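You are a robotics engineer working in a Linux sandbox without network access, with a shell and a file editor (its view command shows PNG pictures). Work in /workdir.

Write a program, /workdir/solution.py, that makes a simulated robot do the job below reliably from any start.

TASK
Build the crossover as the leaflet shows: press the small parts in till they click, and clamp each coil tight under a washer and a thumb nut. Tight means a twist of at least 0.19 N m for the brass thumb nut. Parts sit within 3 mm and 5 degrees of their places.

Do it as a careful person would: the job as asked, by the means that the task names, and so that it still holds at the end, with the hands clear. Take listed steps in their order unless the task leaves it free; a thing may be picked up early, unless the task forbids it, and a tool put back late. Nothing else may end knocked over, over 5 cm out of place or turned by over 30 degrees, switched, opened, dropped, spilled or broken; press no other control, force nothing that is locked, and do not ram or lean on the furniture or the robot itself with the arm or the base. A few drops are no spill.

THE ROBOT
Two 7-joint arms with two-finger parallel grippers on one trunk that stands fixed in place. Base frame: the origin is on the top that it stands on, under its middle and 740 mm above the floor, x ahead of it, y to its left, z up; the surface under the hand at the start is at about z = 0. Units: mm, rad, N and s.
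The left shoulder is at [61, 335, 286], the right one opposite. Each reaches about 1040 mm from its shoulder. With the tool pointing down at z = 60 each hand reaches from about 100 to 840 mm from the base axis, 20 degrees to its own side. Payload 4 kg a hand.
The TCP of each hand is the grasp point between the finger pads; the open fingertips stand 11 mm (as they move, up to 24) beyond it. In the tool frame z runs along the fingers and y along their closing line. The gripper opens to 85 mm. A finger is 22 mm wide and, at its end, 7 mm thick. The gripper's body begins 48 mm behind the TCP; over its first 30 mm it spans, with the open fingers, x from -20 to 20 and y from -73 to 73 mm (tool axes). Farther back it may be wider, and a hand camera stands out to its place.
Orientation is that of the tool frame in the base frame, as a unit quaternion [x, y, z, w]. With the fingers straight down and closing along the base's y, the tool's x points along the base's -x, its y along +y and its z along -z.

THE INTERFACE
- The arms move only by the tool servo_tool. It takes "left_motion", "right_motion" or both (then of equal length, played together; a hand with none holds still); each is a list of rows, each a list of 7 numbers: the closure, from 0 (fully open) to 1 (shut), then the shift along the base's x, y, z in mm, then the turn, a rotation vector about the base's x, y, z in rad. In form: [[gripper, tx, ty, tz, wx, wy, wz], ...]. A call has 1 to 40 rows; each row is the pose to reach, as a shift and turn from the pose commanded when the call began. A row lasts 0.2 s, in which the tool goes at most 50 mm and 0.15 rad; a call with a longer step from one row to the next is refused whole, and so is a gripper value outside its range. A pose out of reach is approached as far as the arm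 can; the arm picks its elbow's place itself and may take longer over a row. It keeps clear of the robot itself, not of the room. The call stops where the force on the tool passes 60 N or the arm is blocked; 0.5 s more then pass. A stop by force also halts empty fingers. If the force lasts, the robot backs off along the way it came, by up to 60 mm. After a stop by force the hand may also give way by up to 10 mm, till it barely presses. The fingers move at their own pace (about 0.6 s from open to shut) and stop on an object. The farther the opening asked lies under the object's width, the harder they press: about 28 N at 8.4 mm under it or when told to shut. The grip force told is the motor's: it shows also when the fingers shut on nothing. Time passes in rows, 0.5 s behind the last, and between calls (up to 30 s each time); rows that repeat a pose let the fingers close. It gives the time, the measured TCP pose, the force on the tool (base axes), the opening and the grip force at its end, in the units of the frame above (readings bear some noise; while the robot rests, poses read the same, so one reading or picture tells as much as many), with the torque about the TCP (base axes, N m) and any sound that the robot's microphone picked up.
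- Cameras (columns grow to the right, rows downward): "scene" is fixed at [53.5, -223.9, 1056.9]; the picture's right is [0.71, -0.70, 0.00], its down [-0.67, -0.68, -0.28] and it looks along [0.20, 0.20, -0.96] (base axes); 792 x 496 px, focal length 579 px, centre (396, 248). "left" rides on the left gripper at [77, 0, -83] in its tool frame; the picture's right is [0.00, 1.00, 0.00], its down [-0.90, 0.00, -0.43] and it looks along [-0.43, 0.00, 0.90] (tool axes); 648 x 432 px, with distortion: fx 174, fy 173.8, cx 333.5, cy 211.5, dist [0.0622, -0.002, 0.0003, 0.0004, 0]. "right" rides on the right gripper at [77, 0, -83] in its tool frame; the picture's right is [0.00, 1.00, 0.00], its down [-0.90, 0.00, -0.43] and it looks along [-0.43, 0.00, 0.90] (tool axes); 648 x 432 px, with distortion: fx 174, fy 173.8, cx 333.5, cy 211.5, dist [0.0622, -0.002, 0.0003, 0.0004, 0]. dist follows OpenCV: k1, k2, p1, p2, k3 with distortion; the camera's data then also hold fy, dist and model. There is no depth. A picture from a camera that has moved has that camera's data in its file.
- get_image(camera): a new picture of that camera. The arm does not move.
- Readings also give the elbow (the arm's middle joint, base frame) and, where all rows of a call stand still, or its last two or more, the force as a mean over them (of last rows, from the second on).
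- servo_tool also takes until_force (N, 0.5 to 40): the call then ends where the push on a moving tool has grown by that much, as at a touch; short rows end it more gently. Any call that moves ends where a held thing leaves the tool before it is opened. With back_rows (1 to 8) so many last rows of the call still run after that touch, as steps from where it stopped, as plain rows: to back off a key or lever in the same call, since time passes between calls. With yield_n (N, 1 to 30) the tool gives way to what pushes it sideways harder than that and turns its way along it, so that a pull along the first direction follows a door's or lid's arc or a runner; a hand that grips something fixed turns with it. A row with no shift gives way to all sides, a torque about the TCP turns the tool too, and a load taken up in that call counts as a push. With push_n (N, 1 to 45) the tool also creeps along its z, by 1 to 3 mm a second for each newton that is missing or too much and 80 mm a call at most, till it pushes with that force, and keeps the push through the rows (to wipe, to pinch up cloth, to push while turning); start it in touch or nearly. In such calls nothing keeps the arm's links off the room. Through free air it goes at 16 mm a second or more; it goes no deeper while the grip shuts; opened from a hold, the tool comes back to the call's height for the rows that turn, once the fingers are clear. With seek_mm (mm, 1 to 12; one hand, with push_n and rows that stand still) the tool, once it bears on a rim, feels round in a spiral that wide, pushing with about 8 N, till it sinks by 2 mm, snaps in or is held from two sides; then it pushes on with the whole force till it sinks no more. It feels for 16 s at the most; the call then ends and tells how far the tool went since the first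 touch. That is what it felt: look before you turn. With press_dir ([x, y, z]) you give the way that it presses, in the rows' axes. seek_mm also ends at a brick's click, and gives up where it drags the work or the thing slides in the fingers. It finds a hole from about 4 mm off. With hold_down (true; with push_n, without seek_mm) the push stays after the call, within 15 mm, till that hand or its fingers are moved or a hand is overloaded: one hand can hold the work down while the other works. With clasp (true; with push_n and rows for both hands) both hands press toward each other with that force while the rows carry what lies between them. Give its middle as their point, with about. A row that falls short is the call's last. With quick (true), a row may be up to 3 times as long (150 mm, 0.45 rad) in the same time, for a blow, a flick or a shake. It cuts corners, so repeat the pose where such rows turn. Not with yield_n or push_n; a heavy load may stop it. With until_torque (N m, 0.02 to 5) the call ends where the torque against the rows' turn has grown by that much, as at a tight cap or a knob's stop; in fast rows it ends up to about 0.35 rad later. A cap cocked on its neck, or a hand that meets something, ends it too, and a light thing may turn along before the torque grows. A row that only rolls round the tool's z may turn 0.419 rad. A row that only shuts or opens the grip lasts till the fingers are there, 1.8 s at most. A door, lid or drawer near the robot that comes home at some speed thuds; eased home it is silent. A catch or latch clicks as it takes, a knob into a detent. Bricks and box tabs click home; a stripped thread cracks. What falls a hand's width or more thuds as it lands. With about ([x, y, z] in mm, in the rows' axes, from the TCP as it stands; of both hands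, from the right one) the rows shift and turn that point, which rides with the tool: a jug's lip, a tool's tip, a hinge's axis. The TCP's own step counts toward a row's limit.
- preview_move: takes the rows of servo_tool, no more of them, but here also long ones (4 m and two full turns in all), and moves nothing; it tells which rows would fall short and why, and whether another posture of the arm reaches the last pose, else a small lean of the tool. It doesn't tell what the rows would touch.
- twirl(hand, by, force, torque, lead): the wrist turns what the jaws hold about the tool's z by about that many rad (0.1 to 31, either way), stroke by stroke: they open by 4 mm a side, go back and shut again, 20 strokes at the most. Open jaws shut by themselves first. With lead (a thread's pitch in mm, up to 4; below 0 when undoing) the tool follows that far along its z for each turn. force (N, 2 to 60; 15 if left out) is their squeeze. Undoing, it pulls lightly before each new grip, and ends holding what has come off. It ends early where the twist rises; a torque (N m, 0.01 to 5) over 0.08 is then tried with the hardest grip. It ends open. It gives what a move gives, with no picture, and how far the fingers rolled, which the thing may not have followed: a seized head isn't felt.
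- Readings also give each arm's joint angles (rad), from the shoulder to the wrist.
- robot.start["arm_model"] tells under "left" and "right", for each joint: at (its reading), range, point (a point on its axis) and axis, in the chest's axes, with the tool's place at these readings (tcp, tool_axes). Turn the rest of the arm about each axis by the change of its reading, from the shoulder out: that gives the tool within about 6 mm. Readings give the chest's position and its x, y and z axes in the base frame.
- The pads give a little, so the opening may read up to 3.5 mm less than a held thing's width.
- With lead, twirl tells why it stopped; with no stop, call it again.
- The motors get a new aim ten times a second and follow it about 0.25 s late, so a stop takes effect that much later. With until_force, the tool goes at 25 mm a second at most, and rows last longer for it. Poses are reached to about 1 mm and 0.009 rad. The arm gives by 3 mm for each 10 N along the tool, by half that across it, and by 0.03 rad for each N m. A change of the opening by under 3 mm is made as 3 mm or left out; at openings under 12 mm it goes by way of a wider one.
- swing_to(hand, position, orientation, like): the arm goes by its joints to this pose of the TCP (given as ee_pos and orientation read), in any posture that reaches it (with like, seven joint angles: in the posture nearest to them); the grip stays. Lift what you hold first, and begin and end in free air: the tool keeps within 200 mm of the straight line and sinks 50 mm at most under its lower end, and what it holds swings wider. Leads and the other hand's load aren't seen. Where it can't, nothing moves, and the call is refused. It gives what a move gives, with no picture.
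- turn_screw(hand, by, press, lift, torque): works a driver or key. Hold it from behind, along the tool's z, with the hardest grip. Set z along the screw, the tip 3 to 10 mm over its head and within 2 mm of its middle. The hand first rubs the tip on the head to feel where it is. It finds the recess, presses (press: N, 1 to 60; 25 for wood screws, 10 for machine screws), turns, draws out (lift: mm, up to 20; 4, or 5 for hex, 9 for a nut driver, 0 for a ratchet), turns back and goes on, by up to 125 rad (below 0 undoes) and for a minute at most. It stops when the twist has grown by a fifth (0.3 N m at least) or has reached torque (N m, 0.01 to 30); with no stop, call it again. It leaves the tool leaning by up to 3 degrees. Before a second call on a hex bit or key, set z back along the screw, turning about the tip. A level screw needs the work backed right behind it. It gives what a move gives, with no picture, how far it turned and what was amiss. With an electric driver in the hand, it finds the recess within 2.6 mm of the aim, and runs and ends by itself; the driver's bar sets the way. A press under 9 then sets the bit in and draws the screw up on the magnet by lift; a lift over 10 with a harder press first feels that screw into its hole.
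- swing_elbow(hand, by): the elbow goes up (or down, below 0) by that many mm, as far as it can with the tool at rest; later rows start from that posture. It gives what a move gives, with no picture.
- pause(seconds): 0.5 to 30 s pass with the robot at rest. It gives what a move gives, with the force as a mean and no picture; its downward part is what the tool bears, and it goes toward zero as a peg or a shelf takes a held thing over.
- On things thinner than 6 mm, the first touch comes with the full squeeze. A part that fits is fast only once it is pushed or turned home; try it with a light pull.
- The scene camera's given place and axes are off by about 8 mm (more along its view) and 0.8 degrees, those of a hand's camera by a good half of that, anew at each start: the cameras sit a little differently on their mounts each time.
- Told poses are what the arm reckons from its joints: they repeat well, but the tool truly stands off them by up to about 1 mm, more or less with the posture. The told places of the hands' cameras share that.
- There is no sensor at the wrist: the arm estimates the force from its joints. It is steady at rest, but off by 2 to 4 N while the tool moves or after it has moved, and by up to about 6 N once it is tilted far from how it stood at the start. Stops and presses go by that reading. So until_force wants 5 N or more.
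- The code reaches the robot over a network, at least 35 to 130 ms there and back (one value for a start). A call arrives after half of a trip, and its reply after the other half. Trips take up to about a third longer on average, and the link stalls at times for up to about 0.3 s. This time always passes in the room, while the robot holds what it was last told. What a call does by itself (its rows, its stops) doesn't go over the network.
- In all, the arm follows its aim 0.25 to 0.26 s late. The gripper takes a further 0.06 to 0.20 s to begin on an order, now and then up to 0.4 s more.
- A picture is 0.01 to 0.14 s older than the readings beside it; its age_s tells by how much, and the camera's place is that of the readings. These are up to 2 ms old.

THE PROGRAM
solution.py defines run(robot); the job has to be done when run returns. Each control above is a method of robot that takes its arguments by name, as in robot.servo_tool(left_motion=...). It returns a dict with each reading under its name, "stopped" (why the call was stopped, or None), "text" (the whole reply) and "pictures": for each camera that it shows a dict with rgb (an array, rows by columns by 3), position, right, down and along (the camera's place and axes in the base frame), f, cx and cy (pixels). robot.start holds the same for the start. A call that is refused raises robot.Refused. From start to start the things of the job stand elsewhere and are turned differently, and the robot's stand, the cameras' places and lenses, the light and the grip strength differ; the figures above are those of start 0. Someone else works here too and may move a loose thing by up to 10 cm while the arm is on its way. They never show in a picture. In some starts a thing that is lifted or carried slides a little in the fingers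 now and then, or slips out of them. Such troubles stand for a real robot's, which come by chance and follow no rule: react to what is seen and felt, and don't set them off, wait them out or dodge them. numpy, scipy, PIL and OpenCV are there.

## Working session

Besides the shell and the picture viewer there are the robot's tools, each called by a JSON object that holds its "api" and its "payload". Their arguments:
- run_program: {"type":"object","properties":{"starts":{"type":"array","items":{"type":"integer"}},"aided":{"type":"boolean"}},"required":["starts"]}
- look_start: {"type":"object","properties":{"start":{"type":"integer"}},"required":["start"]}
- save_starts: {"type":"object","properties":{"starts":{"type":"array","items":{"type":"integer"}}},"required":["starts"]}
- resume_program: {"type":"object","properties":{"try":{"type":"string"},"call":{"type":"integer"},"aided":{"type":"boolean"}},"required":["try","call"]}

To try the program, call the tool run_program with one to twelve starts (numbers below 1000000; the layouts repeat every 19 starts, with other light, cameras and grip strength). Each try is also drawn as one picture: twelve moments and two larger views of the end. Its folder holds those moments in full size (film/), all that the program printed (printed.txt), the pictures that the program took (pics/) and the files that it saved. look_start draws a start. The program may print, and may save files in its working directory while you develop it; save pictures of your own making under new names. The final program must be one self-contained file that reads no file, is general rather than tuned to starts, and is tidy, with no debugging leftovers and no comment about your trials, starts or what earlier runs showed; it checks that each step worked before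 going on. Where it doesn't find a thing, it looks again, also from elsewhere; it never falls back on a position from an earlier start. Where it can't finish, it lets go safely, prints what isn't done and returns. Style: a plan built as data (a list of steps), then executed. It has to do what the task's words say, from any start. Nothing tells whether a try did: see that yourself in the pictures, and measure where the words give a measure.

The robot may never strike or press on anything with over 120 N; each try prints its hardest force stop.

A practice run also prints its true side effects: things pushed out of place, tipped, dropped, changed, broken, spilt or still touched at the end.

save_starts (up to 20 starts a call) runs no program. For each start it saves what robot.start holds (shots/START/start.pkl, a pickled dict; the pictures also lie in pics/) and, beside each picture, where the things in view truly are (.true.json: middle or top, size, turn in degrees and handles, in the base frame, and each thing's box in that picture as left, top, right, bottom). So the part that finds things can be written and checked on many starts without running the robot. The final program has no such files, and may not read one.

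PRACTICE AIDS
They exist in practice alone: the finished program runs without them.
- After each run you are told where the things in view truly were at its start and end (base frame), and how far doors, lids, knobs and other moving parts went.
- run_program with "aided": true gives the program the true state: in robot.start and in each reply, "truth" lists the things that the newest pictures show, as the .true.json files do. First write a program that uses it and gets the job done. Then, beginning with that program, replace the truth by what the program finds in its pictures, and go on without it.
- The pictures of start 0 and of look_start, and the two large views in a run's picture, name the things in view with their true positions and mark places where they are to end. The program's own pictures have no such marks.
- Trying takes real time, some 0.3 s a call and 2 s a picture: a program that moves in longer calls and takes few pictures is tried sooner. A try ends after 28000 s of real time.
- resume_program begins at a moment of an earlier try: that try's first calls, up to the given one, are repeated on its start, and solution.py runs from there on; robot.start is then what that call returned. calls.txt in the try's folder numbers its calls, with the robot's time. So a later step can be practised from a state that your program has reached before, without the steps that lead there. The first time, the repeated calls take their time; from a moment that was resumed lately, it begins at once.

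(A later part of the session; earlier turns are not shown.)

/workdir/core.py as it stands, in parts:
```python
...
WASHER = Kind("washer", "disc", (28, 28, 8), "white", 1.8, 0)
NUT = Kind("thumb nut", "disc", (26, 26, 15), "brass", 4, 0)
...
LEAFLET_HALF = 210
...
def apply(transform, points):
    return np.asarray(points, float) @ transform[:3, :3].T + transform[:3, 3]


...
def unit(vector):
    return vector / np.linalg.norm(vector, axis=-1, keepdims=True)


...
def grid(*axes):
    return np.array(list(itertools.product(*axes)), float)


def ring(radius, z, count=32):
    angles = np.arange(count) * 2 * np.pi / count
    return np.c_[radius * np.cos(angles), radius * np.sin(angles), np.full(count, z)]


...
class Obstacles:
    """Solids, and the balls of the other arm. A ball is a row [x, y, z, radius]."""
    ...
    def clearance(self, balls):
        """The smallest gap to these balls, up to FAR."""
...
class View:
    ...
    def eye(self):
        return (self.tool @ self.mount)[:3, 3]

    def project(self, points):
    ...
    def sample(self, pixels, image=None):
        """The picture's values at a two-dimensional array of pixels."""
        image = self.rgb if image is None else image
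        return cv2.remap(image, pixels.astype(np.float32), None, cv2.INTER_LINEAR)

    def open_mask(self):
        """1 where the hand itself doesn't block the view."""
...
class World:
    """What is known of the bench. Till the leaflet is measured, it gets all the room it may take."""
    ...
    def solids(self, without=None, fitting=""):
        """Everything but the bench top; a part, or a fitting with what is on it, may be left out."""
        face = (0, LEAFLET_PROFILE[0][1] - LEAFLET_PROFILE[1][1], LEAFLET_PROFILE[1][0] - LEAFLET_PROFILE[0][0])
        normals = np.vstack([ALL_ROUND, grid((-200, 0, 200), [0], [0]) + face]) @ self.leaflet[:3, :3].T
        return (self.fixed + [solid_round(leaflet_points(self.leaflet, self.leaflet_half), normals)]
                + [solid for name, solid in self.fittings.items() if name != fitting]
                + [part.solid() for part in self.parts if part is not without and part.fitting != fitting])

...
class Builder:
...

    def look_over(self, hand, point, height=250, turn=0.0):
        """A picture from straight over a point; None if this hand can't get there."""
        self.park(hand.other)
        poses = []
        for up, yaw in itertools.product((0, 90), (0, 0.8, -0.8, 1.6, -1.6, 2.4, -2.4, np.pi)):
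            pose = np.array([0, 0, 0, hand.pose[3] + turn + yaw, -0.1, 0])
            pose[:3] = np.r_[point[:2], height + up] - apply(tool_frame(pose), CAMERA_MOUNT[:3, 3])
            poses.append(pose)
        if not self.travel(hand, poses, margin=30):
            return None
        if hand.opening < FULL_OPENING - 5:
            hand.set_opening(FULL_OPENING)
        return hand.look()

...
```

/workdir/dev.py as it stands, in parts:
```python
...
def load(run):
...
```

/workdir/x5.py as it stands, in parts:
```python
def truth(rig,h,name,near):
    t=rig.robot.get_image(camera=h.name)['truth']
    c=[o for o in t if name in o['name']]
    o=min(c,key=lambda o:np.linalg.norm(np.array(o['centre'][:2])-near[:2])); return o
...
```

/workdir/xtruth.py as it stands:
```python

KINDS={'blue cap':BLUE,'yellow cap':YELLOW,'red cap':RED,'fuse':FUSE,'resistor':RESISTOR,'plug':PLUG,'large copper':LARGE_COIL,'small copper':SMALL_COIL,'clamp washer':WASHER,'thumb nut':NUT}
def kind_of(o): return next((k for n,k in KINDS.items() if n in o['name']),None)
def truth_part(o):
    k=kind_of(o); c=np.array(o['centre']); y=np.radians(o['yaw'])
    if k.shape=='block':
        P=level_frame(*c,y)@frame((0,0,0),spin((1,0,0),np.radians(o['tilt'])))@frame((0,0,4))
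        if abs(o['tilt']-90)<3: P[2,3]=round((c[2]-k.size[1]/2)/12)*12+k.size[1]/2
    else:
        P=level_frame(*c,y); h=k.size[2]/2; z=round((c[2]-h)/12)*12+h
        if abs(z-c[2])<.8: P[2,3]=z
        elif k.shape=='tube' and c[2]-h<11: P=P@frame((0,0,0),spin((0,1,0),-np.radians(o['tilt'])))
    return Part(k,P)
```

{"api": "run_program", "payload": {"starts": [4,6,7,9,10,11,12,13,14,16,17,18], "aided": true}}

```text
start 4: the program ran to its end; ended at 181 s after 112 calls; force stops 0; side effects: none; picture: runs/023_start4/film.png
truly, at the start (base frame, mm): large copper coil middle [333.0, 247.0, 13.0], turned 89.0 degrees; nylon clamp washer middle [432.0, 355.0, 4.0], turned -145.0 degrees; small copper coil middle [321.0, 337.0, 10.0], turned -169.0 degrees; nylon clamp washer middle [471.0, 306.0, 4.0], turned -2.0 degrees; brass thumb nut middle [267.0, -25.0, 8.0], turned 23.0 degrees; brass thumb nut middle [408.0, 199.0, 8.0], turned -81.0 degrees; red capacitor middle [543.0, -326.0, 13.0], turned 84.0 degrees; yellow capacitor middle [206.0, -135.0, 10.0], turned -76.0 degrees; blue capacitor middle [573.0, -282.0, 8.0], turned 170.0 degrees; cartridge fuse middle [186.0, -264.0, 6.0], turned -7.0 degrees; ceramic resistor middle [478.0, -145.0, 7.0], turned -99.0 degrees; ceramic resistor middle [523.0, -243.0, 7.0], turned -97.0 degrees; terminal plug middle [389.0, -139.0, 8.0], turned 149.0 degrees; terminal plug middle [561.0, -394.0, 8.0], turned 122.0 degrees; leaflet middle [639.0, 29.0, 133.0], turned -89.0 degrees; crossover board middle [390.0, 20.0, 27.0], turned -90.0 degrees
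truly, at the end (base frame, mm): large copper coil middle [333.0, 247.0, 13.0], turned 89.0 degrees; nylon clamp washer middle [432.0, 355.0, 4.0], turned -145.0 degrees; small copper coil middle [321.0, 337.0, 10.0], turned -169.0 degrees; nylon clamp washer middle [471.0, 306.0, 4.0], turned -2.0 degrees; brass thumb nut middle [267.0, -25.0, 8.0], turned 23.0 degrees; brass thumb nut middle [408.0, 200.0, 8.0], turned -81.0 degrees; red capacitor middle [543.0, -326.0, 13.0], turned 84.0 degrees; yellow capacitor middle [207.0, -135.0, 10.0], turned -76.0 degrees; blue capacitor middle [573.0, -282.0, 8.0], turned 170.0 degrees; cartridge fuse middle [186.0, -264.0, 6.0], turned -7.0 degrees; ceramic resistor middle [478.0, -146.0, 7.0], turned -99.0 degrees; ceramic resistor middle [523.0, -243.0, 7.0], turned -97.0 degrees; terminal plug middle [389.0, -139.0, 8.0], turned 149.0 degrees; terminal plug middle [561.0, -394.0, 8.0], turned 122.0 degrees; crossover board middle [390.0, 20.0, 27.0], turned -90.0 degrees; leaflet middle [639.0, 29.0, 133.0], turned -89.0 degrees
   pick left at [408. 199.   8.] yaw/tilt [-2.2  0. ] w 26 rank 5.0 rest None
   held off [-0.09  0.07  0.5 ] yaw -81.0 tilt 0 w 25.2
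   pick right at [ 206. -135.   10.] yaw/tilt [-2.9  0.3] w 38 rank 4.6 rest None
   held off [ 0.06 -0.24 -0.  ] yaw -76.0 tilt 1 w 38.1
   pick right at [ 391. -136.    8.] yaw/tilt [-2.11  0.  ] w 27 rank 4.9 rest None
   held off [-0.35  0.21  0.5 ] yaw 149.0 tilt 90 w 26.7
   pick right at [ 474. -144.    6.] yaw/tilt [-1.73  0.  ] w 13 rank 5.0 rest None
   held off [-0.29  0.03  0.51] yaw -99.0 tilt 90 w 13.2
real 294 s; sounds []

start 6: the program ran to its end; ended at 194 s after 113 calls; force stops 0; side effects: none; picture: runs/023_start6/film.png
truly, at the start (base frame, mm): large copper coil middle [403.0, 394.0, 13.0], turned 5.0 degrees; nylon clamp washer middle [419.0, 318.0, 4.0], turned -166.0 degrees; small copper coil middle [296.0, 310.0, 10.0], turned -159.0 degrees; nylon clamp washer middle [246.0, -20.0, 4.0], turned 83.0 degrees; brass thumb nut middle [109.0, 227.0, 8.0], turned 145.0 degrees; brass thumb nut middle [298.0, 189.0, 8.0], turned 138.0 degrees; red capacitor middle [470.0, -370.0, 13.0], turned 65.0 degrees; yellow capacitor middle [463.0, -273.0, 22.0], turned 139.0 degrees; blue capacitor middle [248.0, -72.0, 8.0], turned -62.0 degrees; cartridge fuse middle [338.0, -249.0, 18.0], turned -165.0 degrees; ceramic resistor middle [211.0, -336.0, 7.0], turned 92.0 degrees; ceramic resistor middle [247.0, -150.0, 7.0], turned 93.0 degrees; terminal plug middle [181.0, -180.0, 8.0], turned 4.0 degrees; terminal plug middle [296.0, -345.0, 8.0], turned -53.0 degrees; spine board middle [390.0, -436.0, 50.0], turned 0.0 degrees; end board middle [390.0, -472.0, 50.0], turned 0.0 degrees
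truly, at the end (base frame, mm): large copper coil middle [403.0, 394.0, 13.0], turned 5.0 degrees; nylon clamp washer middle [419.0, 318.0, 4.0], turned -166.0 degrees; small copper coil middle [296.0, 310.0, 10.0], turned -159.0 degrees; nylon clamp washer middle [246.0, -20.0, 4.0], turned 83.0 degrees; brass thumb nut middle [109.0, 227.0, 8.0], turned 145.0 degrees; brass thumb nut middle [297.0, 189.0, 8.0], turned 139.0 degrees; red capacitor middle [472.0, -370.0, 13.0], turned 65.0 degrees; yellow capacitor middle [462.0, -274.0, 22.0], turned 139.0 degrees; blue capacitor middle [248.0, -72.0, 8.0], turned -62.0 degrees; cartridge fuse middle [338.0, -249.0, 18.0], turned -165.0 degrees; ceramic resistor middle [211.0, -336.0, 7.0], turned 92.0 degrees; ceramic resistor middle [247.0, -150.0, 7.0], turned 93.0 degrees; terminal plug middle [181.0, -180.0, 8.0], turned 4.0 degrees; terminal plug middle [296.0, -345.0, 8.0], turned -53.0 degrees; spine board middle [390.0, -436.0, 50.0], turned 0.0 degrees; end board middle [390.0, -472.0, 50.0], turned 0.0 degrees
   pick left at [298. 189.   8.] yaw/tilt [-1.91  0.  ] w 26 rank 4.9 rest None
   held off [-0.11  0.04  0.5 ] yaw 138.0 tilt 0 w 25.6
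   pick right at [ 251. -150.    6.] yaw/tilt [-4.66  0.  ] w 13 rank 4.9 rest None
   held off [-0.3  -0.01  0.52] yaw 93.0 tilt 90 w 12.8
   pick right at [ 463. -273.   22.] yaw/tilt [0.86 0.  ] w 38 rank 4.9 rest None
   held off [-0.05  0.04  0.  ] yaw 139.0 tilt 0 w 38.0
   pick right at [ 470. -370.   13.] yaw/tilt [1.13 0.  ] w 26 rank 5.0 rest None
   held off [ 0.34 -0.16 -0.  ] yaw 65.0 tilt 1 w 26.0
real 283 s; sounds []

start 7: the program ran to its end; ended at 186 s after 113 calls; force stops 0; side effects: none; picture: runs/023_start7/film.png
truly, at the start (base frame, mm): large copper coil middle [252.0, 63.0, 13.0], turned -59.0 degrees; nylon clamp washer middle [305.0, 384.0, 4.0], turned -145.0 degrees; small copper coil middle [309.0, 201.0, 10.0], turned 149.0 degrees; nylon clamp washer middle [177.0, 325.0, 4.0], turned 163.0 degrees; brass thumb nut middle [474.0, 316.0, 8.0], turned -99.0 degrees; brass thumb nut middle [449.0, 215.0, 8.0], turned 137.0 degrees; red capacitor middle [430.0, -355.0, 13.0], turned 150.0 degrees; yellow capacitor middle [479.0, -285.0, 22.0], turned -94.0 degrees; blue capacitor middle [447.0, -224.0, 20.0], turned 179.0 degrees; cartridge fuse middle [374.0, -144.0, 6.0], turned -117.0 degrees; ceramic resistor middle [173.0, -313.0, 7.0], turned 20.0 degrees; ceramic resistor middle [76.0, -130.0, 7.0], turned 88.0 degrees; terminal plug middle [574.0, -372.0, 8.0], turned 48.0 degrees; terminal plug middle [604.0, -231.0, 8.0], turned 131.0 degrees; leaflet middle [635.0, 32.0, 133.0], turned -92.0 degrees; spine board middle [390.0, -436.0, 50.0], turned 0.0 degrees
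truly, at the end (base frame, mm): large copper coil middle [252.0, 63.0, 13.0], turned -59.0 degrees; nylon clamp washer middle [305.0, 384.0, 4.0], turned -145.0 degrees; small copper coil middle [309.0, 201.0, 10.0], turned 149.0 degrees; nylon clamp washer middle [177.0, 325.0, 4.0], turned 163.0 degrees; brass thumb nut middle [474.0, 316.0, 8.0], turned -99.0 degrees; brass thumb nut middle [449.0, 215.0, 8.0], turned 137.0 degrees; red capacitor middle [431.0, -354.0, 13.0], turned 150.0 degrees; yellow capacitor middle [479.0, -285.0, 22.0], turned -94.0 degrees; blue capacitor middle [446.0, -226.0, 20.0], turned 179.0 degrees; ceramic resistor middle [173.0, -313.0, 7.0], turned 20.0 degrees; ceramic resistor middle [76.0, -130.0, 7.0], turned 88.0 degrees; terminal plug middle [574.0, -372.0, 8.0], turned 48.0 degrees; spine board middle [390.0, -436.0, 50.0], turned 0.0 degrees; end board middle [390.0, -472.0, 50.0], turned 0.0 degrees; long divider middle [390.0, -508.0, 50.0], turned 0.0 degrees; beech brace post middle [460.0, -544.0, 50.0], turned 90.0 degrees
   pick left at [305. 384.   4.] yaw/tilt [-2.14  0.3 ] w 28 rank 4.7 rest None
   held off [ 0.22 -0.14 -0.  ] yaw -145.0 tilt 0 w 27.5
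   pick right at [ 447. -224.   20.] yaw/tilt [1.55 0.  ] w 30 rank 4.6 rest None
   held off [-0.11  0.    0.  ] yaw 179.0 tilt 0 w 30.1
   pick right at [ 607. -228.    8.] yaw/tilt [0.72 0.3 ] w 27 rank 4.6 rest None
   held off [-0.01  0.01  0.5 ] yaw 131.0 tilt 90 w 26.9
   pick right at [ 430. -355.   13.] yaw/tilt [ 1.05 -0.6 ] w 46 rank 3.3 rest None
   held off [ 0.32 -0.19  0.  ] yaw 150.0 tilt 0 w 46.1
real 272 s; sounds []

start 9: the program ran to its end; ended at 193 s after 112 calls; force stops 0; side effects: none; picture: runs/023_start9/film.png
truly, at the start (base frame, mm): large copper coil middle [316.0, 241.0, 13.0], turned 82.0 degrees; nylon clamp washer middle [192.0, 218.0, 4.0], turned 82.0 degrees; small copper coil middle [221.0, 363.0, 10.0], turned 2.0 degrees; nylon clamp washer middle [439.0, 311.0, 4.0], turned -7.0 degrees; brass thumb nut middle [471.0, 419.0, 8.0], turned -116.0 degrees; brass thumb nut middle [189.0, 60.0, 8.0], turned 25.0 degrees; red capacitor middle [257.0, -92.0, 13.0], turned 90.0 degrees; yellow capacitor middle [197.0, -56.0, 10.0], turned -92.0 degrees; blue capacitor middle [346.0, -182.0, 20.0], turned 95.0 degrees; cartridge fuse middle [469.0, -74.0, 6.0], turned 99.0 degrees; ceramic resistor middle [321.0, -311.0, 7.0], turned -66.0 degrees; ceramic resistor middle [521.0, -237.0, 7.0], turned 126.0 degrees; terminal plug middle [380.0, -321.0, 8.0], turned -60.0 degrees; terminal plug middle [603.0, -277.0, 8.0], turned 126.0 degrees; leaflet middle [594.0, 46.0, 133.0], turned -90.0 degrees; spine board middle [340.0, -386.0, 50.0], turned 0.0 degrees
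truly, at the end (base frame, mm): large copper coil middle [316.0, 241.0, 13.0], turned 82.0 degrees; nylon clamp washer middle [192.0, 218.0, 4.0], turned 82.0 degrees; small copper coil middle [221.0, 363.0, 10.0], turned 2.0 degrees; nylon clamp washer middle [439.0, 311.0, 4.0], turned -7.0 degrees; brass thumb nut middle [471.0, 419.0, 8.0], turned -118.0 degrees; brass thumb nut middle [189.0, 60.0, 8.0], turned 25.0 degrees; red capacitor middle [257.0, -92.0, 13.0], turned 90.0 degrees; yellow capacitor middle [197.0, -56.0, 10.0], turned -92.0 degrees; blue capacitor middle [347.0, -182.0, 20.0], turned 95.0 degrees; cartridge fuse middle [469.0, -74.0, 6.0], turned 99.0 degrees; ceramic resistor middle [321.0, -311.0, 7.0], turned -66.0 degrees; ceramic resistor middle [521.0, -237.0, 7.0], turned 126.0 degrees; terminal plug middle [380.0, -321.0, 8.0], turned -60.0 degrees; terminal plug middle [603.0, -277.0, 8.0], turned 126.0 degrees; spine board middle [340.0, -386.0, 50.0], turned 0.0 degrees; end board middle [340.0, -422.0, 50.0], turned 0.0 degrees
   pick left at [471. 419.   8.] yaw/tilt [-2.42  0.  ] w 26 rank 5.0 rest None
   held off [ 0.11 -0.13  0.5 ] yaw -117.0 tilt 0 w 25.6
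   pick left at [192. 218.   4.] yaw/tilt [-3.67  0.3 ] w 28 rank 4.6 rest None
   held off [0.02 0.04 0.  ] yaw 82.0 tilt 0 w 27.6
   pick right at [257. -92.  13.] yaw/tilt [1.57 0.  ] w 26 rank 4.9 rest None
   held off [ 0.28 -1.   -0.  ] yaw 90.0 tilt 10 w 26.0
   pick right at [ 346. -182.   20.] yaw/tilt [-4.63  0.  ] w 16 rank 4.8 rest None
   held off [-0.46  0.05 -0.  ] yaw 95.0 tilt 1 w 16.0
real 238 s; sounds []

start 10: the program ran to its end; ended at 198 s after 112 calls; force stops 0; side effects: none; picture: runs/023_start10/film.png
truly, at the start (base frame, mm): large copper coil middle [482.0, 282.0, 13.0], turned -178.0 degrees; nylon clamp washer middle [309.0, 249.0, 4.0], turned 41.0 degrees; small copper coil middle [265.0, 147.0, 10.0], turned 66.0 degrees; nylon clamp washer middle [270.0, 355.0, 4.0], turned -45.0 degrees; brass thumb nut middle [405.0, 266.0, 8.0], turned -67.0 degrees; brass thumb nut middle [357.0, 180.0, 8.0], turned 31.0 degrees; red capacitor middle [409.0, -313.0, 25.0], turned 22.0 degrees; yellow capacitor middle [311.0, -288.0, 22.0], turned 166.0 degrees; blue capacitor middle [252.0, -419.0, 8.0], turned 24.0 degrees; cartridge fuse middle [161.0, -45.0, 6.0], turned 105.0 degrees; ceramic resistor middle [563.0, -377.0, 7.0], turned -11.0 degrees; ceramic resistor middle [356.0, -419.0, 7.0], turned -138.0 degrees; terminal plug middle [199.0, -197.0, 8.0], turned 28.0 degrees; terminal plug middle [175.0, -338.0, 8.0], turned 123.0 degrees; leaflet middle [567.0, -25.0, 133.0], turned -87.0 degrees; crossover board middle [340.0, -30.0, 27.0], turned -90.0 degrees
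truly, at the end (base frame, mm): large copper coil middle [482.0, 283.0, 13.0], turned -178.0 degrees; nylon clamp washer middle [309.0, 249.0, 4.0], turned 41.0 degrees; small copper coil middle [265.0, 147.0, 10.0], turned 66.0 degrees; brass thumb nut middle [405.0, 266.0, 8.0], turned -67.0 degrees; brass thumb nut middle [357.0, 180.0, 8.0], turned 31.0 degrees; red capacitor middle [409.0, -313.0, 25.0], turned 22.0 degrees; yellow capacitor middle [311.0, -288.0, 22.0], turned 166.0 degrees; blue capacitor middle [252.0, -419.0, 8.0], turned 24.0 degrees; cartridge fuse middle [162.0, -45.0, 6.0], turned 105.0 degrees; ceramic resistor middle [563.0, -377.0, 7.0], turned -11.0 degrees; ceramic resistor middle [356.0, -419.0, 7.0], turned -138.0 degrees; terminal plug middle [199.0, -197.0, 8.0], turned 28.0 degrees; terminal plug middle [175.0, -338.0, 8.0], turned 123.0 degrees; spine board middle [340.0, -486.0, 50.0], turned 0.0 degrees; end board middle [340.0, -522.0, 50.0], turned 0.0 degrees; long divider middle [340.0, -558.0, 50.0], turned 0.0 degrees
   pick left at [270. 355.   4.] yaw/tilt [ 0.79 -0.3 ] w 28 rank 4.7 rest None
   held off [-0.24  0.24 -0.  ] yaw -45.0 tilt 0 w 28.1
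   pick left at [482. 282.  13.] yaw/tilt [0.82 0.  ] w 54 rank 5.0 rest None
   held off [-0.18  0.17 -0.  ] yaw -178.0 tilt 0 w 51.8
   pick right at [161. -45.   6.] yaw/tilt [-4.45  0.  ] w 12 rank 5.0 rest None
   held off [0.18 0.05 0.  ] yaw 105.0 tilt 1 w 11.9
   pick right at [ 353. -416.    6.] yaw/tilt [0.73 0.  ] w 13 rank 4.9 rest None
   held off [ 0.23 -0.26  0.5 ] yaw -138.0 tilt 91 w 13.0
real 307 s; sounds []

start 11: the program ran to its end; ended at 207 s after 114 calls; force stops 0; side effects: none; picture: runs/023_start11/film.png
truly, at the start (base frame, mm): large copper coil middle [251.0, 324.0, 13.0], turned 31.0 degrees; nylon clamp washer middle [150.0, 48.0, 4.0], turned -59.0 degrees; small copper coil middle [429.0, 459.0, 10.0], turned -15.0 degrees; brass thumb nut middle [353.0, 319.0, 8.0], turned 51.0 degrees; brass thumb nut middle [176.0, 232.0, 8.0], turned -105.0 degrees; red capacitor middle [512.0, -237.0, 13.0], turned 103.0 degrees; yellow capacitor middle [281.0, -226.0, 22.0], turned 173.0 degrees; blue capacitor middle [185.0, 95.0, 8.0], turned 179.0 degrees; cartridge fuse middle [299.0, -337.0, 6.0], turned -11.0 degrees; ceramic resistor middle [169.0, -29.0, 7.0], turned 51.0 degrees; ceramic resistor middle [128.0, -229.0, 7.0], turned -161.0 degrees; terminal plug middle [136.0, -159.0, 8.0], turned -38.0 degrees; terminal plug middle [78.0, -23.0, 8.0], turned 122.0 degrees; leaflet middle [579.0, 34.0, 133.0], turned -93.0 degrees; spine board middle [340.0, -386.0, 50.0], turned 0.0 degrees; end board middle [340.0, -422.0, 50.0], turned 0.0 degrees
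truly, at the end (base frame, mm): large copper coil middle [251.0, 324.0, 13.0], turned 31.0 degrees; nylon clamp washer middle [150.0, 48.0, 4.0], turned -60.0 degrees; small copper coil middle [429.0, 459.0, 10.0], turned -15.0 degrees; brass thumb nut middle [353.0, 319.0, 8.0], turned 51.0 degrees; brass thumb nut middle [176.0, 232.0, 8.0], turned -105.0 degrees; red capacitor middle [512.0, -237.0, 13.0], turned 103.0 degrees; yellow capacitor middle [281.0, -226.0, 22.0], turned 173.0 degrees; blue capacitor middle [184.0, 95.0, 8.0], turned 179.0 degrees; cartridge fuse middle [299.0, -337.0, 6.0], turned -11.0 degrees; ceramic resistor middle [169.0, -29.0, 7.0], turned 51.0 degrees; ceramic resistor middle [128.0, -229.0, 7.0], turned -161.0 degrees; terminal plug middle [136.0, -159.0, 8.0], turned -38.0 degrees; terminal plug middle [78.0, -24.0, 8.0], turned 122.0 degrees; crossover board middle [340.0, 70.0, 27.0], turned -90.0 degrees; scrap tray middle [422.0, 695.0, 14.0], turned -90.0 degrees; tall thumb nut middle [399.0, 882.0, 79.0], turned -90.0 degrees
   pick left at [ 48. 238.   4.] yaw/tilt [-4.49  0.6 ] w 28 rank 4.2 rest None
   held off [ 0.79 -0.05 -0.  ] yaw -32.0 tilt 0 w 26.8
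   pick left at [185.  95.   8.] yaw/tilt [1.55 0.  ] w 30 rank 5.0 rest None
   held off [-0.68 -0.01  0.  ] yaw 178.0 tilt 2 w 30.0
   pick left at [150.  48.   4.] yaw/tilt [-4.56  0.  ] w 28 rank 5.0 rest None
   held off [0.17 0.03 0.  ] yaw -60.0 tilt 0 w 27.6
   pick right at [ 81. -21.   8.] yaw/tilt [ 0.56 -1.04] w 27 rank 0.8 rest None
   held off [ 0.02 -0.03  0.5 ] yaw 122.0 tilt 90 w 26.8
real 295 s; sounds []

start 12: the program ran to its end; ended at 244 s after 115 calls; force stops 0; side effects: none; picture: runs/023_start12/film.png
truly, at the start (base frame, mm): large copper coil middle [205.0, 391.0, 13.0], turned -135.0 degrees; nylon clamp washer middle [78.0, -71.0, 4.0], turned -109.0 degrees; nylon clamp washer middle [174.0, 315.0, 4.0], turned 45.0 degrees; brass thumb nut middle [204.0, 190.0, 8.0], turned -25.0 degrees; brass thumb nut middle [112.0, 150.0, 8.0], turned -135.0 degrees; red capacitor middle [613.0, -98.0, 13.0], turned -114.0 degrees; yellow capacitor middle [549.0, -232.0, 10.0], turned 37.0 degrees; blue capacitor middle [330.0, -295.0, 8.0], turned 174.0 degrees; cartridge fuse middle [626.0, -182.0, 6.0], turned 86.0 degrees; ceramic resistor middle [525.0, -306.0, 7.0], turned 129.0 degrees; ceramic resistor middle [463.0, -37.0, 7.0], turned -168.0 degrees; terminal plug middle [156.0, -197.0, 8.0], turned -172.0 degrees; terminal plug middle [316.0, -361.0, 8.0], turned -122.0 degrees; leaflet middle [444.0, 181.0, 133.0], turned -45.0 degrees; spine board middle [584.0, -315.0, 50.0], turned 45.0 degrees; end board middle [610.0, -341.0, 50.0], turned 45.0 degrees
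truly, at the end (base frame, mm): large copper coil middle [205.0, 391.0, 13.0], turned -135.0 degrees; nylon clamp washer middle [78.0, -71.0, 4.0], turned -110.0 degrees; nylon clamp washer middle [174.0, 315.0, 4.0], turned 45.0 degrees; brass thumb nut middle [204.0, 190.0, 8.0], turned -25.0 degrees; brass thumb nut middle [112.0, 150.0, 8.0], turned -135.0 degrees; red capacitor middle [611.0, -98.0, 13.0], turned -114.0 degrees; yellow capacitor middle [549.0, -232.0, 10.0], turned 37.0 degrees; blue capacitor middle [330.0, -295.0, 8.0], turned 174.0 degrees; cartridge fuse middle [626.0, -182.0, 6.0], turned 86.0 degrees; ceramic resistor middle [524.0, -306.0, 7.0], turned 129.0 degrees; ceramic resistor middle [463.0, -37.0, 7.0], turned -168.0 degrees; terminal plug middle [156.0, -197.0, 8.0], turned -172.0 degrees; terminal plug middle [316.0, -361.0, 8.0], turned -122.0 degrees; spine board middle [584.0, -315.0, 50.0], turned 45.0 degrees; end board middle [610.0, -341.0, 50.0], turned 45.0 degrees; long divider middle [635.0, -366.0, 50.0], turned 45.0 degrees
   pick right at [ 78. -71.   4.] yaw/tilt [-3.87  0.  ] w 28 rank 5.0 rest None
   held off [-0.07 -0.08  0.  ] yaw -109.0 tilt 0 w 27.5
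   pick right at [613. -98.  13.] yaw/tilt [-3.56  0.  ] w 46 rank 5.0 rest None
   held off [ 0.2  -0.54 -0.  ] yaw -114.0 tilt 1 w 46.1
   pick right at [ 155. -193.    8.] yaw/tilt [-1.43  0.6 ] w 27 rank 4.2 rest None
   held off [-0.47 -0.07  0.5 ] yaw -172.0 tilt 90 w 27.2
   pick right at [ 528. -303.    6.] yaw/tilt [-4.03  0.  ] w 13 rank 4.7 rest None
   held off [-0.99  0.02  0.5 ] yaw 129.0 tilt 89 w 13.1
real 271 s; sounds []

start 13: the program ran to its end; ended at 214 s after 112 calls; force stops 0; side effects: none; picture: runs/023_start13/film.png
truly, at the start (base frame, mm): large copper coil middle [351.0, 200.0, 13.0], turned -33.0 degrees; nylon clamp washer middle [156.0, 129.0, 4.0], turned 115.0 degrees; small copper coil middle [93.0, 42.0, 10.0], turned -49.0 degrees; nylon clamp washer middle [492.0, 350.0, 4.0], turned 169.0 degrees; brass thumb nut middle [291.0, 322.0, 8.0], turned 94.0 degrees; brass thumb nut middle [421.0, 237.0, 8.0], turned -67.0 degrees; red capacitor middle [362.0, -385.0, 13.0], turned 47.0 degrees; yellow capacitor middle [440.0, -382.0, 10.0], turned -97.0 degrees; blue capacitor middle [480.0, -318.0, 8.0], turned -29.0 degrees; cartridge fuse middle [194.0, -362.0, 6.0], turned -74.0 degrees; ceramic resistor middle [471.0, 84.0, 7.0], turned -82.0 degrees; ceramic resistor middle [133.0, -250.0, 7.0], turned -20.0 degrees; terminal plug middle [210.0, 18.0, 8.0], turned -159.0 degrees; terminal plug middle [135.0, -60.0, 8.0], turned 8.0 degrees; leaflet middle [594.0, 79.0, 133.0], turned -90.0 degrees; crossover board middle [340.0, 20.0, 27.0], turned -90.0 degrees
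truly, at the end (base frame, mm): large copper coil middle [337.0, 265.0, 13.0], turned -30.0 degrees; nylon clamp washer middle [156.0, 129.0, 4.0], turned 116.0 degrees; small copper coil middle [93.0, 42.0, 10.0], turned -49.0 degrees; nylon clamp washer middle [492.0, 350.0, 4.0], turned 169.0 degrees; brass thumb nut middle [291.0, 322.0, 8.0], turned 94.0 degrees; brass thumb nut middle [421.0, 237.0, 8.0], turned -67.0 degrees; red capacitor middle [362.0, -385.0, 13.0], turned 47.0 degrees; yellow capacitor middle [439.0, -382.0, 10.0], turned -97.0 degrees; blue capacitor middle [480.0, -318.0, 8.0], turned -29.0 degrees; cartridge fuse middle [194.0, -362.0, 6.0], turned -74.0 degrees; ceramic resistor middle [471.0, 84.0, 7.0], turned -82.0 degrees; ceramic resistor middle [132.0, -250.0, 7.0], turned -20.0 degrees; terminal plug middle [210.0, 18.0, 8.0], turned -159.0 degrees; terminal plug middle [135.0, -60.0, 8.0], turned 8.0 degrees; spine board middle [340.0, -436.0, 50.0], turned 0.0 degrees; end board middle [340.0, -472.0, 50.0], turned 0.0 degrees
   pick left at [421. 237.   8.] yaw/tilt [-2.35  0.  ] w 26 rank 5.0 rest None
   held off [ 0.08 -0.08  0.5 ] yaw -67.0 tilt 1 w 25.6
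   pick left at [156. 129.   4.] yaw/tilt [-2.31 -0.3 ] w 28 rank 4.7 rest None
   held off [ 0.75 -0.77 -0.  ] yaw 115.0 tilt 0 w 27.6
   pick right at [ 132. -254.    6.] yaw/tilt [-1.92  0.6 ] w 48 rank 4.2 rest None
   held off [ 0.28 -0.1   0.5 ] yaw -20.0 tilt 90 w 48.0
   pick right at [ 440. -382.   10.] yaw/tilt [-1.69  0.  ] w 20 rank 5.0 rest None
   held off [-0.03  0.    0.  ] yaw -97.0 tilt 1 w 20.0
real 324 s; sounds []

start 14: the program ran to its end; ended at 210 s after 113 calls; force stops 0; side effects: none; picture: runs/023_start14/film.png
truly, at the start (base frame, mm): large copper coil middle [203.0, 72.0, 13.0], turned -156.0 degrees; nylon clamp washer middle [210.0, 458.0, 4.0], turned -97.0 degrees; small copper coil middle [532.0, 469.0, 10.0], turned -31.0 degrees; nylon clamp washer middle [305.0, 293.0, 4.0], turned -42.0 degrees; brass thumb nut middle [471.0, 286.0, 8.0], turned 59.0 degrees; brass thumb nut middle [508.0, 395.0, 8.0], turned -81.0 degrees; red capacitor middle [235.0, -16.0, 13.0], turned 74.0 degrees; yellow capacitor middle [406.0, -254.0, 10.0], turned 145.0 degrees; blue capacitor middle [296.0, -145.0, 20.0], turned 87.0 degrees; cartridge fuse middle [457.0, -157.0, 18.0], turned 109.0 degrees; ceramic resistor middle [182.0, -65.0, 7.0], turned 89.0 degrees; ceramic resistor middle [203.0, -177.0, 7.0], turned -102.0 degrees; terminal plug middle [652.0, -192.0, 8.0], turned 95.0 degrees; terminal plug middle [319.0, -265.0, 8.0], turned 7.0 degrees; spine board middle [390.0, -336.0, 50.0], turned 0.0 degrees; end board middle [390.0, -372.0, 50.0], turned 0.0 degrees
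truly, at the end (base frame, mm): large copper coil middle [203.0, 72.0, 13.0], turned -156.0 degrees; nylon clamp washer middle [210.0, 459.0, 4.0], turned -97.0 degrees; small copper coil middle [532.0, 469.0, 10.0], turned -31.0 degrees; nylon clamp washer middle [305.0, 293.0, 4.0], turned -42.0 degrees; brass thumb nut middle [471.0, 286.0, 8.0], turned 59.0 degrees; brass thumb nut middle [508.0, 395.0, 8.0], turned -82.0 degrees; red capacitor middle [235.0, -16.0, 13.0], turned 74.0 degrees; yellow capacitor middle [406.0, -254.0, 10.0], turned 145.0 degrees; blue capacitor middle [296.0, -145.0, 20.0], turned 87.0 degrees; cartridge fuse middle [456.0, -157.0, 18.0], turned 109.0 degrees; ceramic resistor middle [182.0, -65.0, 7.0], turned 89.0 degrees; ceramic resistor middle [203.0, -177.0, 7.0], turned -102.0 degrees; terminal plug middle [319.0, -265.0, 8.0], turned 7.0 degrees; spine board middle [390.0, -336.0, 50.0], turned 0.0 degrees; end board middle [390.0, -372.0, 50.0], turned 0.0 degrees; long divider middle [390.0, -408.0, 50.0], turned 0.0 degrees
   pick left at [210. 458.   4.] yaw/tilt [ 1.45 -0.3 ] w 28 rank 4.7 rest None
   held off [ 0.49 -0.06 -0.  ] yaw -97.0 tilt 0 w 28.1
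   pick left at [508. 395.   8.] yaw/tilt [1.34 0.  ] w 26 rank 5.0 rest None
   held off [ 0.17 -0.04  0.5 ] yaw -81.0 tilt 1 w 26.0
   pick right at [ 457. -157.   18.] yaw/tilt [-4.38  0.  ] w 12 rank 3.2 rest None
   held off [-0.26 -0.09  0.  ] yaw 109.0 tilt 2 w 12.0
   pick right at [ 319. -269.    8.] yaw/tilt [-4.59  0.  ] w 27 rank 5.0 rest None
   held off [333.37  73.04   0.5 ] yaw 95.0 tilt 90 w 26.8
real 313 s; sounds []

start 16: the program ran to its end; ended at 197 s after 112 calls; force stops 0; side effects: none; picture: runs/023_start16/film.png
truly, at the start (base frame, mm): large copper coil middle [409.0, 328.0, 13.0], turned 80.0 degrees; nylon clamp washer middle [270.0, 250.0, 4.0], turned -131.0 degrees; small copper coil middle [360.0, 149.0, 10.0], turned -18.0 degrees; nylon clamp washer middle [172.0, 79.0, 4.0], turned -57.0 degrees; brass thumb nut middle [153.0, 133.0, 8.0], turned -38.0 degrees; brass thumb nut middle [126.0, 265.0, 8.0], turned -156.0 degrees; red capacitor middle [195.0, -239.0, 13.0], turned -70.0 degrees; yellow capacitor middle [353.0, -414.0, 10.0], turned 113.0 degrees; blue capacitor middle [466.0, -400.0, 8.0], turned -120.0 degrees; cartridge fuse middle [290.0, -345.0, 18.0], turned -155.0 degrees; ceramic resistor middle [106.0, -62.0, 7.0], turned -109.0 degrees; ceramic resistor middle [513.0, -318.0, 7.0], turned -17.0 degrees; terminal plug middle [216.0, -79.0, 8.0], turned -135.0 degrees; terminal plug middle [297.0, -204.0, 8.0], turned 12.0 degrees; leaflet middle [591.0, -2.0, 133.0], turned -89.0 degrees; spine board middle [340.0, -486.0, 50.0], turned 0.0 degrees
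truly, at the end (base frame, mm): large copper coil middle [409.0, 328.0, 13.0], turned 80.0 degrees; nylon clamp washer middle [270.0, 250.0, 4.0], turned -131.0 degrees; small copper coil middle [359.0, 150.0, 10.0], turned -18.0 degrees; nylon clamp washer middle [172.0, 79.0, 4.0], turned -57.0 degrees; brass thumb nut middle [153.0, 133.0, 8.0], turned -36.0 degrees; brass thumb nut middle [126.0, 265.0, 8.0], turned -156.0 degrees; red capacitor middle [195.0, -239.0, 13.0], turned -70.0 degrees; yellow capacitor middle [353.0, -414.0, 10.0], turned 113.0 degrees; blue capacitor middle [466.0, -400.0, 8.0], turned -120.0 degrees; cartridge fuse middle [289.0, -344.0, 18.0], turned -155.0 degrees; ceramic resistor middle [106.0, -62.0, 7.0], turned -109.0 degrees; ceramic resistor middle [513.0, -318.0, 7.0], turned -17.0 degrees; terminal plug middle [216.0, -79.0, 8.0], turned -135.0 degrees; terminal plug middle [294.0, -202.0, 8.0], turned 12.0 degrees; spine board middle [340.0, -486.0, 50.0], turned 0.0 degrees; end board middle [340.0, -522.0, 50.0], turned 0.0 degrees
   pick left at [360. 149.  10.] yaw/tilt [0.86 0.  ] w 42 rank 5.0 rest None
   held off [-0.22  1.19  0.  ] yaw -18.0 tilt 0 w 41.5
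   pick left at [153. 133.   8.] yaw/tilt [1.3 0.3] w 26 rank 4.7 rest None
   held off [ 0.17 -0.05  0.5 ] yaw -37.0 tilt 1 w 25.7
   pick right at [ 298. -208.    8.] yaw/tilt [-4.5  0. ] w 27 rank 2.5 rest None
   held off [-0.02 -0.01  0.5 ] yaw 12.0 tilt 90 w 27.1
   pick right at [ 290. -345.   18.] yaw/tilt [-4.28  0.3 ] w 38 rank 3.1 rest None
   held off [ 0.83 -0.08 -0.  ] yaw -155.0 tilt 0 w 37.9
real 240 s; sounds []

start 17: the program ran to its end; ended at 201 s after 110 calls; force stops 0; side effects: none; picture: runs/023_start17/film.png
truly, at the start (base frame, mm): large copper coil middle [474.0, 301.0, 13.0], turned -67.0 degrees; nylon clamp washer middle [320.0, 453.0, 4.0], turned 99.0 degrees; small copper coil middle [423.0, 392.0, 10.0], turned -94.0 degrees; nylon clamp washer middle [277.0, 240.0, 4.0], turned -30.0 degrees; brass thumb nut middle [266.0, 409.0, 8.0], turned -14.0 degrees; brass thumb nut middle [157.0, 147.0, 8.0], turned 79.0 degrees; red capacitor middle [200.0, -281.0, 13.0], turned 57.0 degrees; yellow capacitor middle [225.0, 74.0, 10.0], turned -78.0 degrees; blue capacitor middle [320.0, -130.0, 20.0], turned -129.0 degrees; cartridge fuse middle [167.0, -151.0, 6.0], turned 62.0 degrees; ceramic resistor middle [411.0, -100.0, 7.0], turned -9.0 degrees; ceramic resistor middle [383.0, -316.0, 7.0], turned 148.0 degrees; terminal plug middle [546.0, -273.0, 8.0], turned -82.0 degrees; terminal plug middle [169.0, -73.0, 8.0], turned -49.0 degrees; spine board middle [340.0, -386.0, 50.0], turned 0.0 degrees; end board middle [340.0, -422.0, 50.0], turned 0.0 degrees
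truly, at the end (base frame, mm): large copper coil middle [474.0, 301.0, 13.0], turned -67.0 degrees; nylon clamp washer middle [320.0, 453.0, 4.0], turned 99.0 degrees; small copper coil middle [423.0, 392.0, 10.0], turned -94.0 degrees; nylon clamp washer middle [277.0, 240.0, 4.0], turned -30.0 degrees; brass thumb nut middle [266.0, 409.0, 8.0], turned -14.0 degrees; brass thumb nut middle [157.0, 147.0, 8.0], turned 79.0 degrees; red capacitor middle [200.0, -281.0, 13.0], turned 56.0 degrees; yellow capacitor middle [225.0, 74.0, 10.0], turned -78.0 degrees; cartridge fuse middle [167.0, -151.0, 6.0], turned 62.0 degrees; ceramic resistor middle [411.0, -101.0, 7.0], turned -9.0 degrees; ceramic resistor middle [383.0, -316.0, 7.0], turned 148.0 degrees; terminal plug middle [546.0, -273.0, 8.0], turned -82.0 degrees; terminal plug middle [169.0, -73.0, 8.0], turned -49.0 degrees; spine board middle [340.0, -386.0, 50.0], turned 0.0 degrees; end board middle [340.0, -422.0, 50.0], turned 0.0 degrees; long divider middle [340.0, -458.0, 50.0], turned 0.0 degrees
   pick left at [474. 301.  13.] yaw/tilt [-2.35  0.  ] w 54 rank 5.0 rest None
   held off [ 0.21 -1.21  0.  ] yaw -67.0 tilt 0 w 53.5
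   pick right at [ 410. -104.    6.] yaw/tilt [1.41 0.  ] w 48 rank 2.9 rest None
   held off [ 0.57 -1.09  0.5 ] yaw -9.0 tilt 90 w 47.9
   pick right at [ 320. -130.   20.] yaw/tilt [0.89 0.  ] w 16 rank 4.9 rest None
   held off [ 0.06 -0.05  0.  ] yaw -129.0 tilt 1 w 15.8
   pick right at [ 200. -281.   13.] yaw/tilt [-2.15  0.6 ] w 26 rank 3.5 rest None
   held off [ 0.04 -0.03  0.  ] yaw 56.0 tilt 8 w 25.7
real 239 s; sounds []

start 18: the program ran to its end; ended at 190 s after 113 calls; force stops 0; side effects: none; picture: runs/023_start18/film.png
truly, at the start (base frame, mm): large copper coil middle [534.0, 337.0, 13.0], turned -177.0 degrees; nylon clamp washer middle [369.0, 240.0, 4.0], turned -98.0 degrees; small copper coil middle [287.0, 200.0, 10.0], turned 139.0 degrees; nylon clamp washer middle [432.0, 310.0, 4.0], turned -119.0 degrees; brass thumb nut middle [203.0, -35.0, 8.0], turned -79.0 degrees; brass thumb nut middle [402.0, 191.0, 8.0], turned -34.0 degrees; red capacitor middle [444.0, -262.0, 25.0], turned -154.0 degrees; yellow capacitor middle [367.0, -363.0, 10.0], turned 171.0 degrees; blue capacitor middle [563.0, -326.0, 8.0], turned -158.0 degrees; cartridge fuse middle [219.0, -79.0, 6.0], turned -3.0 degrees; ceramic resistor middle [199.0, -174.0, 7.0], turned 106.0 degrees; terminal plug middle [569.0, -382.0, 8.0], turned -173.0 degrees; terminal plug middle [558.0, -240.0, 8.0], turned 139.0 degrees; leaflet middle [617.0, 14.0, 133.0], turned -85.0 degrees; crossover board middle [390.0, 20.0, 27.0], turned -90.0 degrees; spine board middle [390.0, -436.0, 50.0], turned 0.0 degrees
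truly, at the end (base frame, mm): large copper coil middle [534.0, 337.0, 13.0], turned -177.0 degrees; nylon clamp washer middle [369.0, 240.0, 4.0], turned -98.0 degrees; small copper coil middle [287.0, 200.0, 10.0], turned 139.0 degrees; nylon clamp washer middle [432.0, 310.0, 4.0], turned -119.0 degrees; brass thumb nut middle [203.0, -35.0, 8.0], turned -79.0 degrees; brass thumb nut middle [401.0, 192.0, 8.0], turned -34.0 degrees; red capacitor middle [444.0, -262.0, 25.0], turned -154.0 degrees; blue capacitor middle [563.0, -326.0, 8.0], turned -158.0 degrees; cartridge fuse middle [219.0, -79.0, 6.0], turned -3.0 degrees; ceramic resistor middle [199.0, -174.0, 7.0], turned 106.0 degrees; terminal plug middle [569.0, -382.0, 8.0], turned -173.0 degrees; terminal plug middle [558.0, -240.0, 8.0], turned 139.0 degrees; spine board middle [390.0, -436.0, 50.0], turned 0.0 degrees; leaflet middle [617.0, 14.0, 133.0], turned -85.0 degrees; end board middle [390.0, -472.0, 50.0], turned 0.0 degrees; long divider middle [390.0, -508.0, 50.0], turned 0.0 degrees
   pick left at [432. 310.   4.] yaw/tilt [-2.86  0.  ] w 28 rank 5.0 rest None
   held off [ 0.07 -0.23 -0.  ] yaw -119.0 tilt 0 w 27.4
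   pick left at [402. 191.   8.] yaw/tilt [-2.95  0.  ] w 26 rank 5.0 rest None
   held off [ 0.04 -0.23  0.5 ] yaw -34.0 tilt 1 w 25.1
   pick right at [ 112. -159.    6.] yaw/tilt [-2.74  0.6 ] w 13 rank 4.3 rest None
   held off [ 0.07 -0.16  0.51] yaw 23.0 tilt 91 w 13.3
   pick right at [ 561. -237.    8.] yaw/tilt [-2.29 -0.92] w 27 rank 4.0 rest None
   held off [-0.27  0.24  0.5 ] yaw 139.0 tilt 90 w 27.0
real 277 s; sounds []
```

```bash
cd /workdir && cat >> dev.py <<'E'
RUNS=sorted([os.path.basename(p) for p in glob.glob('/workdir/runs/02[23]_start*') if p[-11:]!='022_start12'],key=lambda r:int(r.split('start')[1]))
def truths(v): return v.truth['things'] if isinstance(v.truth,dict) else v.truth or []
def true_parts(vs):
    out=[]
    for v in vs:
        for o in truths(v):
            if kind_of(o):
                p=truth_part(o)
                if all(np.linalg.norm(q.middle-p.middle)>6 for q in out): out.append(p)
    return out
def world_of(L):
    w=World(L['cal']['left'][1]); w.leaflet,w.leaflet_half=L['leaflet'],LEAFLET_HALF+3; return w
E
cat > t11.py <<'E'
from dev import *
import matplotlib; matplotlib.use('Agg'); import matplotlib.pyplot as plt
D={}
for r in RUNS:
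    L,vs=load(r); w=world_of(L); ob=Obstacles(w.solids())
    g=apply(w.board,grid(np.arange(-400,401,20),np.arange(-300,300,20),[0]))
    g=np.array([p for p in g if ob.clearance(np.r_[p,0][None])>15])
    T=[]
    for v in vs:
        if v.caller not in('look_over','pick'): continue
        m=v.open_mask(); px=v.project(g)[None]; ok=v.sample(px,m)[0]>0
        t=np.median(v.sample(px)[0][ok],axis=0); T.append((v.hand[0],t))
        def add(name,pts):
            px=v.project(pts)[None]; ok=v.sample(px,m)[0]>0
            if ok.any(): D.setdefault(name,[]).append(np.log((v.sample(px)[0][ok]+3)/(t+3)))
        near=g[np.linalg.norm(g-v.eye*(1,1,0),axis=1)<200]
        add('table',near[::3])
        pl=apply(w.board,grid(np.arange(200,345,20),np.arange(-105,110,20),[12])); pl=pl[np.linalg.norm((pl-v.eye)[:,:2],axis=1)<200]
        if len(pl): add('plate',pl)
        pl=apply(w.board,grid(np.arange(-115,120,20),np.arange(-75,80,20),[12])); pl=pl[np.linalg.norm((pl-v.eye)[:,:2],axis=1)<200]
        if len(pl): add('board',pl)
        for o in truths(v):
            k=kind_of(o)
            if not k: continue
            p=truth_part(o)
            if np.linalg.norm((p.middle-v.eye)[:2])>v.eye[2]: continue
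            h=np.array(k.size)/2
            if k.shape=='disc':
                add(k.name if k.colour!='coil' else 'coil top',apply(p.place,ring(h[0]*.65,h[2],8)))
                s=ring(h[0],2 if k==NUT else 0,16); n=apply(p.place,s)-apply(p.place,s*(0,0,1)); vis=(unit(n)*unit(v.eye-apply(p.place,s))).sum(1)>.35
                if vis.any() and k!=WASHER: add('coil side' if k.colour=='coil' else 'nut side',apply(p.place,s[vis]))
            else: add(k.name,apply(p.place,grid(np.linspace(-.7,.7,4)*h[0],(-h[1]*.4,h[1]*.4),(-h[2]*.4,h[2]*.4))))
    print(r,*[f"{h} {np.median([t for k,t in T if k==h],axis=0).round()} ±{np.std([np.log(t/t.mean()) for k,t in T if k==h],axis=0).max():.3f} ±{np.std([np.log(t.mean()) for k,t in T if k==h]):.2f}" for h in 'lr'])
D={k:np.vstack(x) for k,x in D.items()}; pickle.dump(D,open('v/col.pkl','wb'))
f,ax=plt.subplots(2,3,figsize=(20,13)); groups=[['table','plate','resistor','washer','fuse','coil top'],['table','yellow capacitor','thumb nut','nut side','coil side','red capacitor'],['table','board','terminal plug','blue capacitor']]
for c,gr in enumerate(groups):
    for k in gr:
        x=D[k][np.random.permutation(len(D[k]))[:700]]; u=x[:,0]-x[:,1]; vv=x[:,2]-x[:,1]; l=x.max(1)
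        ax[0,c].plot(vv,u,'.',ms=2.5,label=k); ax[1,c].plot(vv if c<2 else u,x[:,1] if c!=1 else x[:,0],'.',ms=2.5)
    ax[0,c].legend(markerscale=5); ax[0,c].set_xlabel('b-g'); ax[0,c].set_ylabel('r-g'); ax[0,c].grid(); ax[1,c].grid()
plt.tight_layout(); plt.savefig('v/a.png',dpi=85)
E
python3 t11.py
```

```text
Traceback (most recent call last):
  File "/workdir/t11.py", line 2, in <module>
    import matplotlib; matplotlib.use('Agg'); import matplotlib.pyplot as plt
    ^^^^^^^^^^^^^^^^^
ModuleNotFoundError: No module named 'matplotlib'
```

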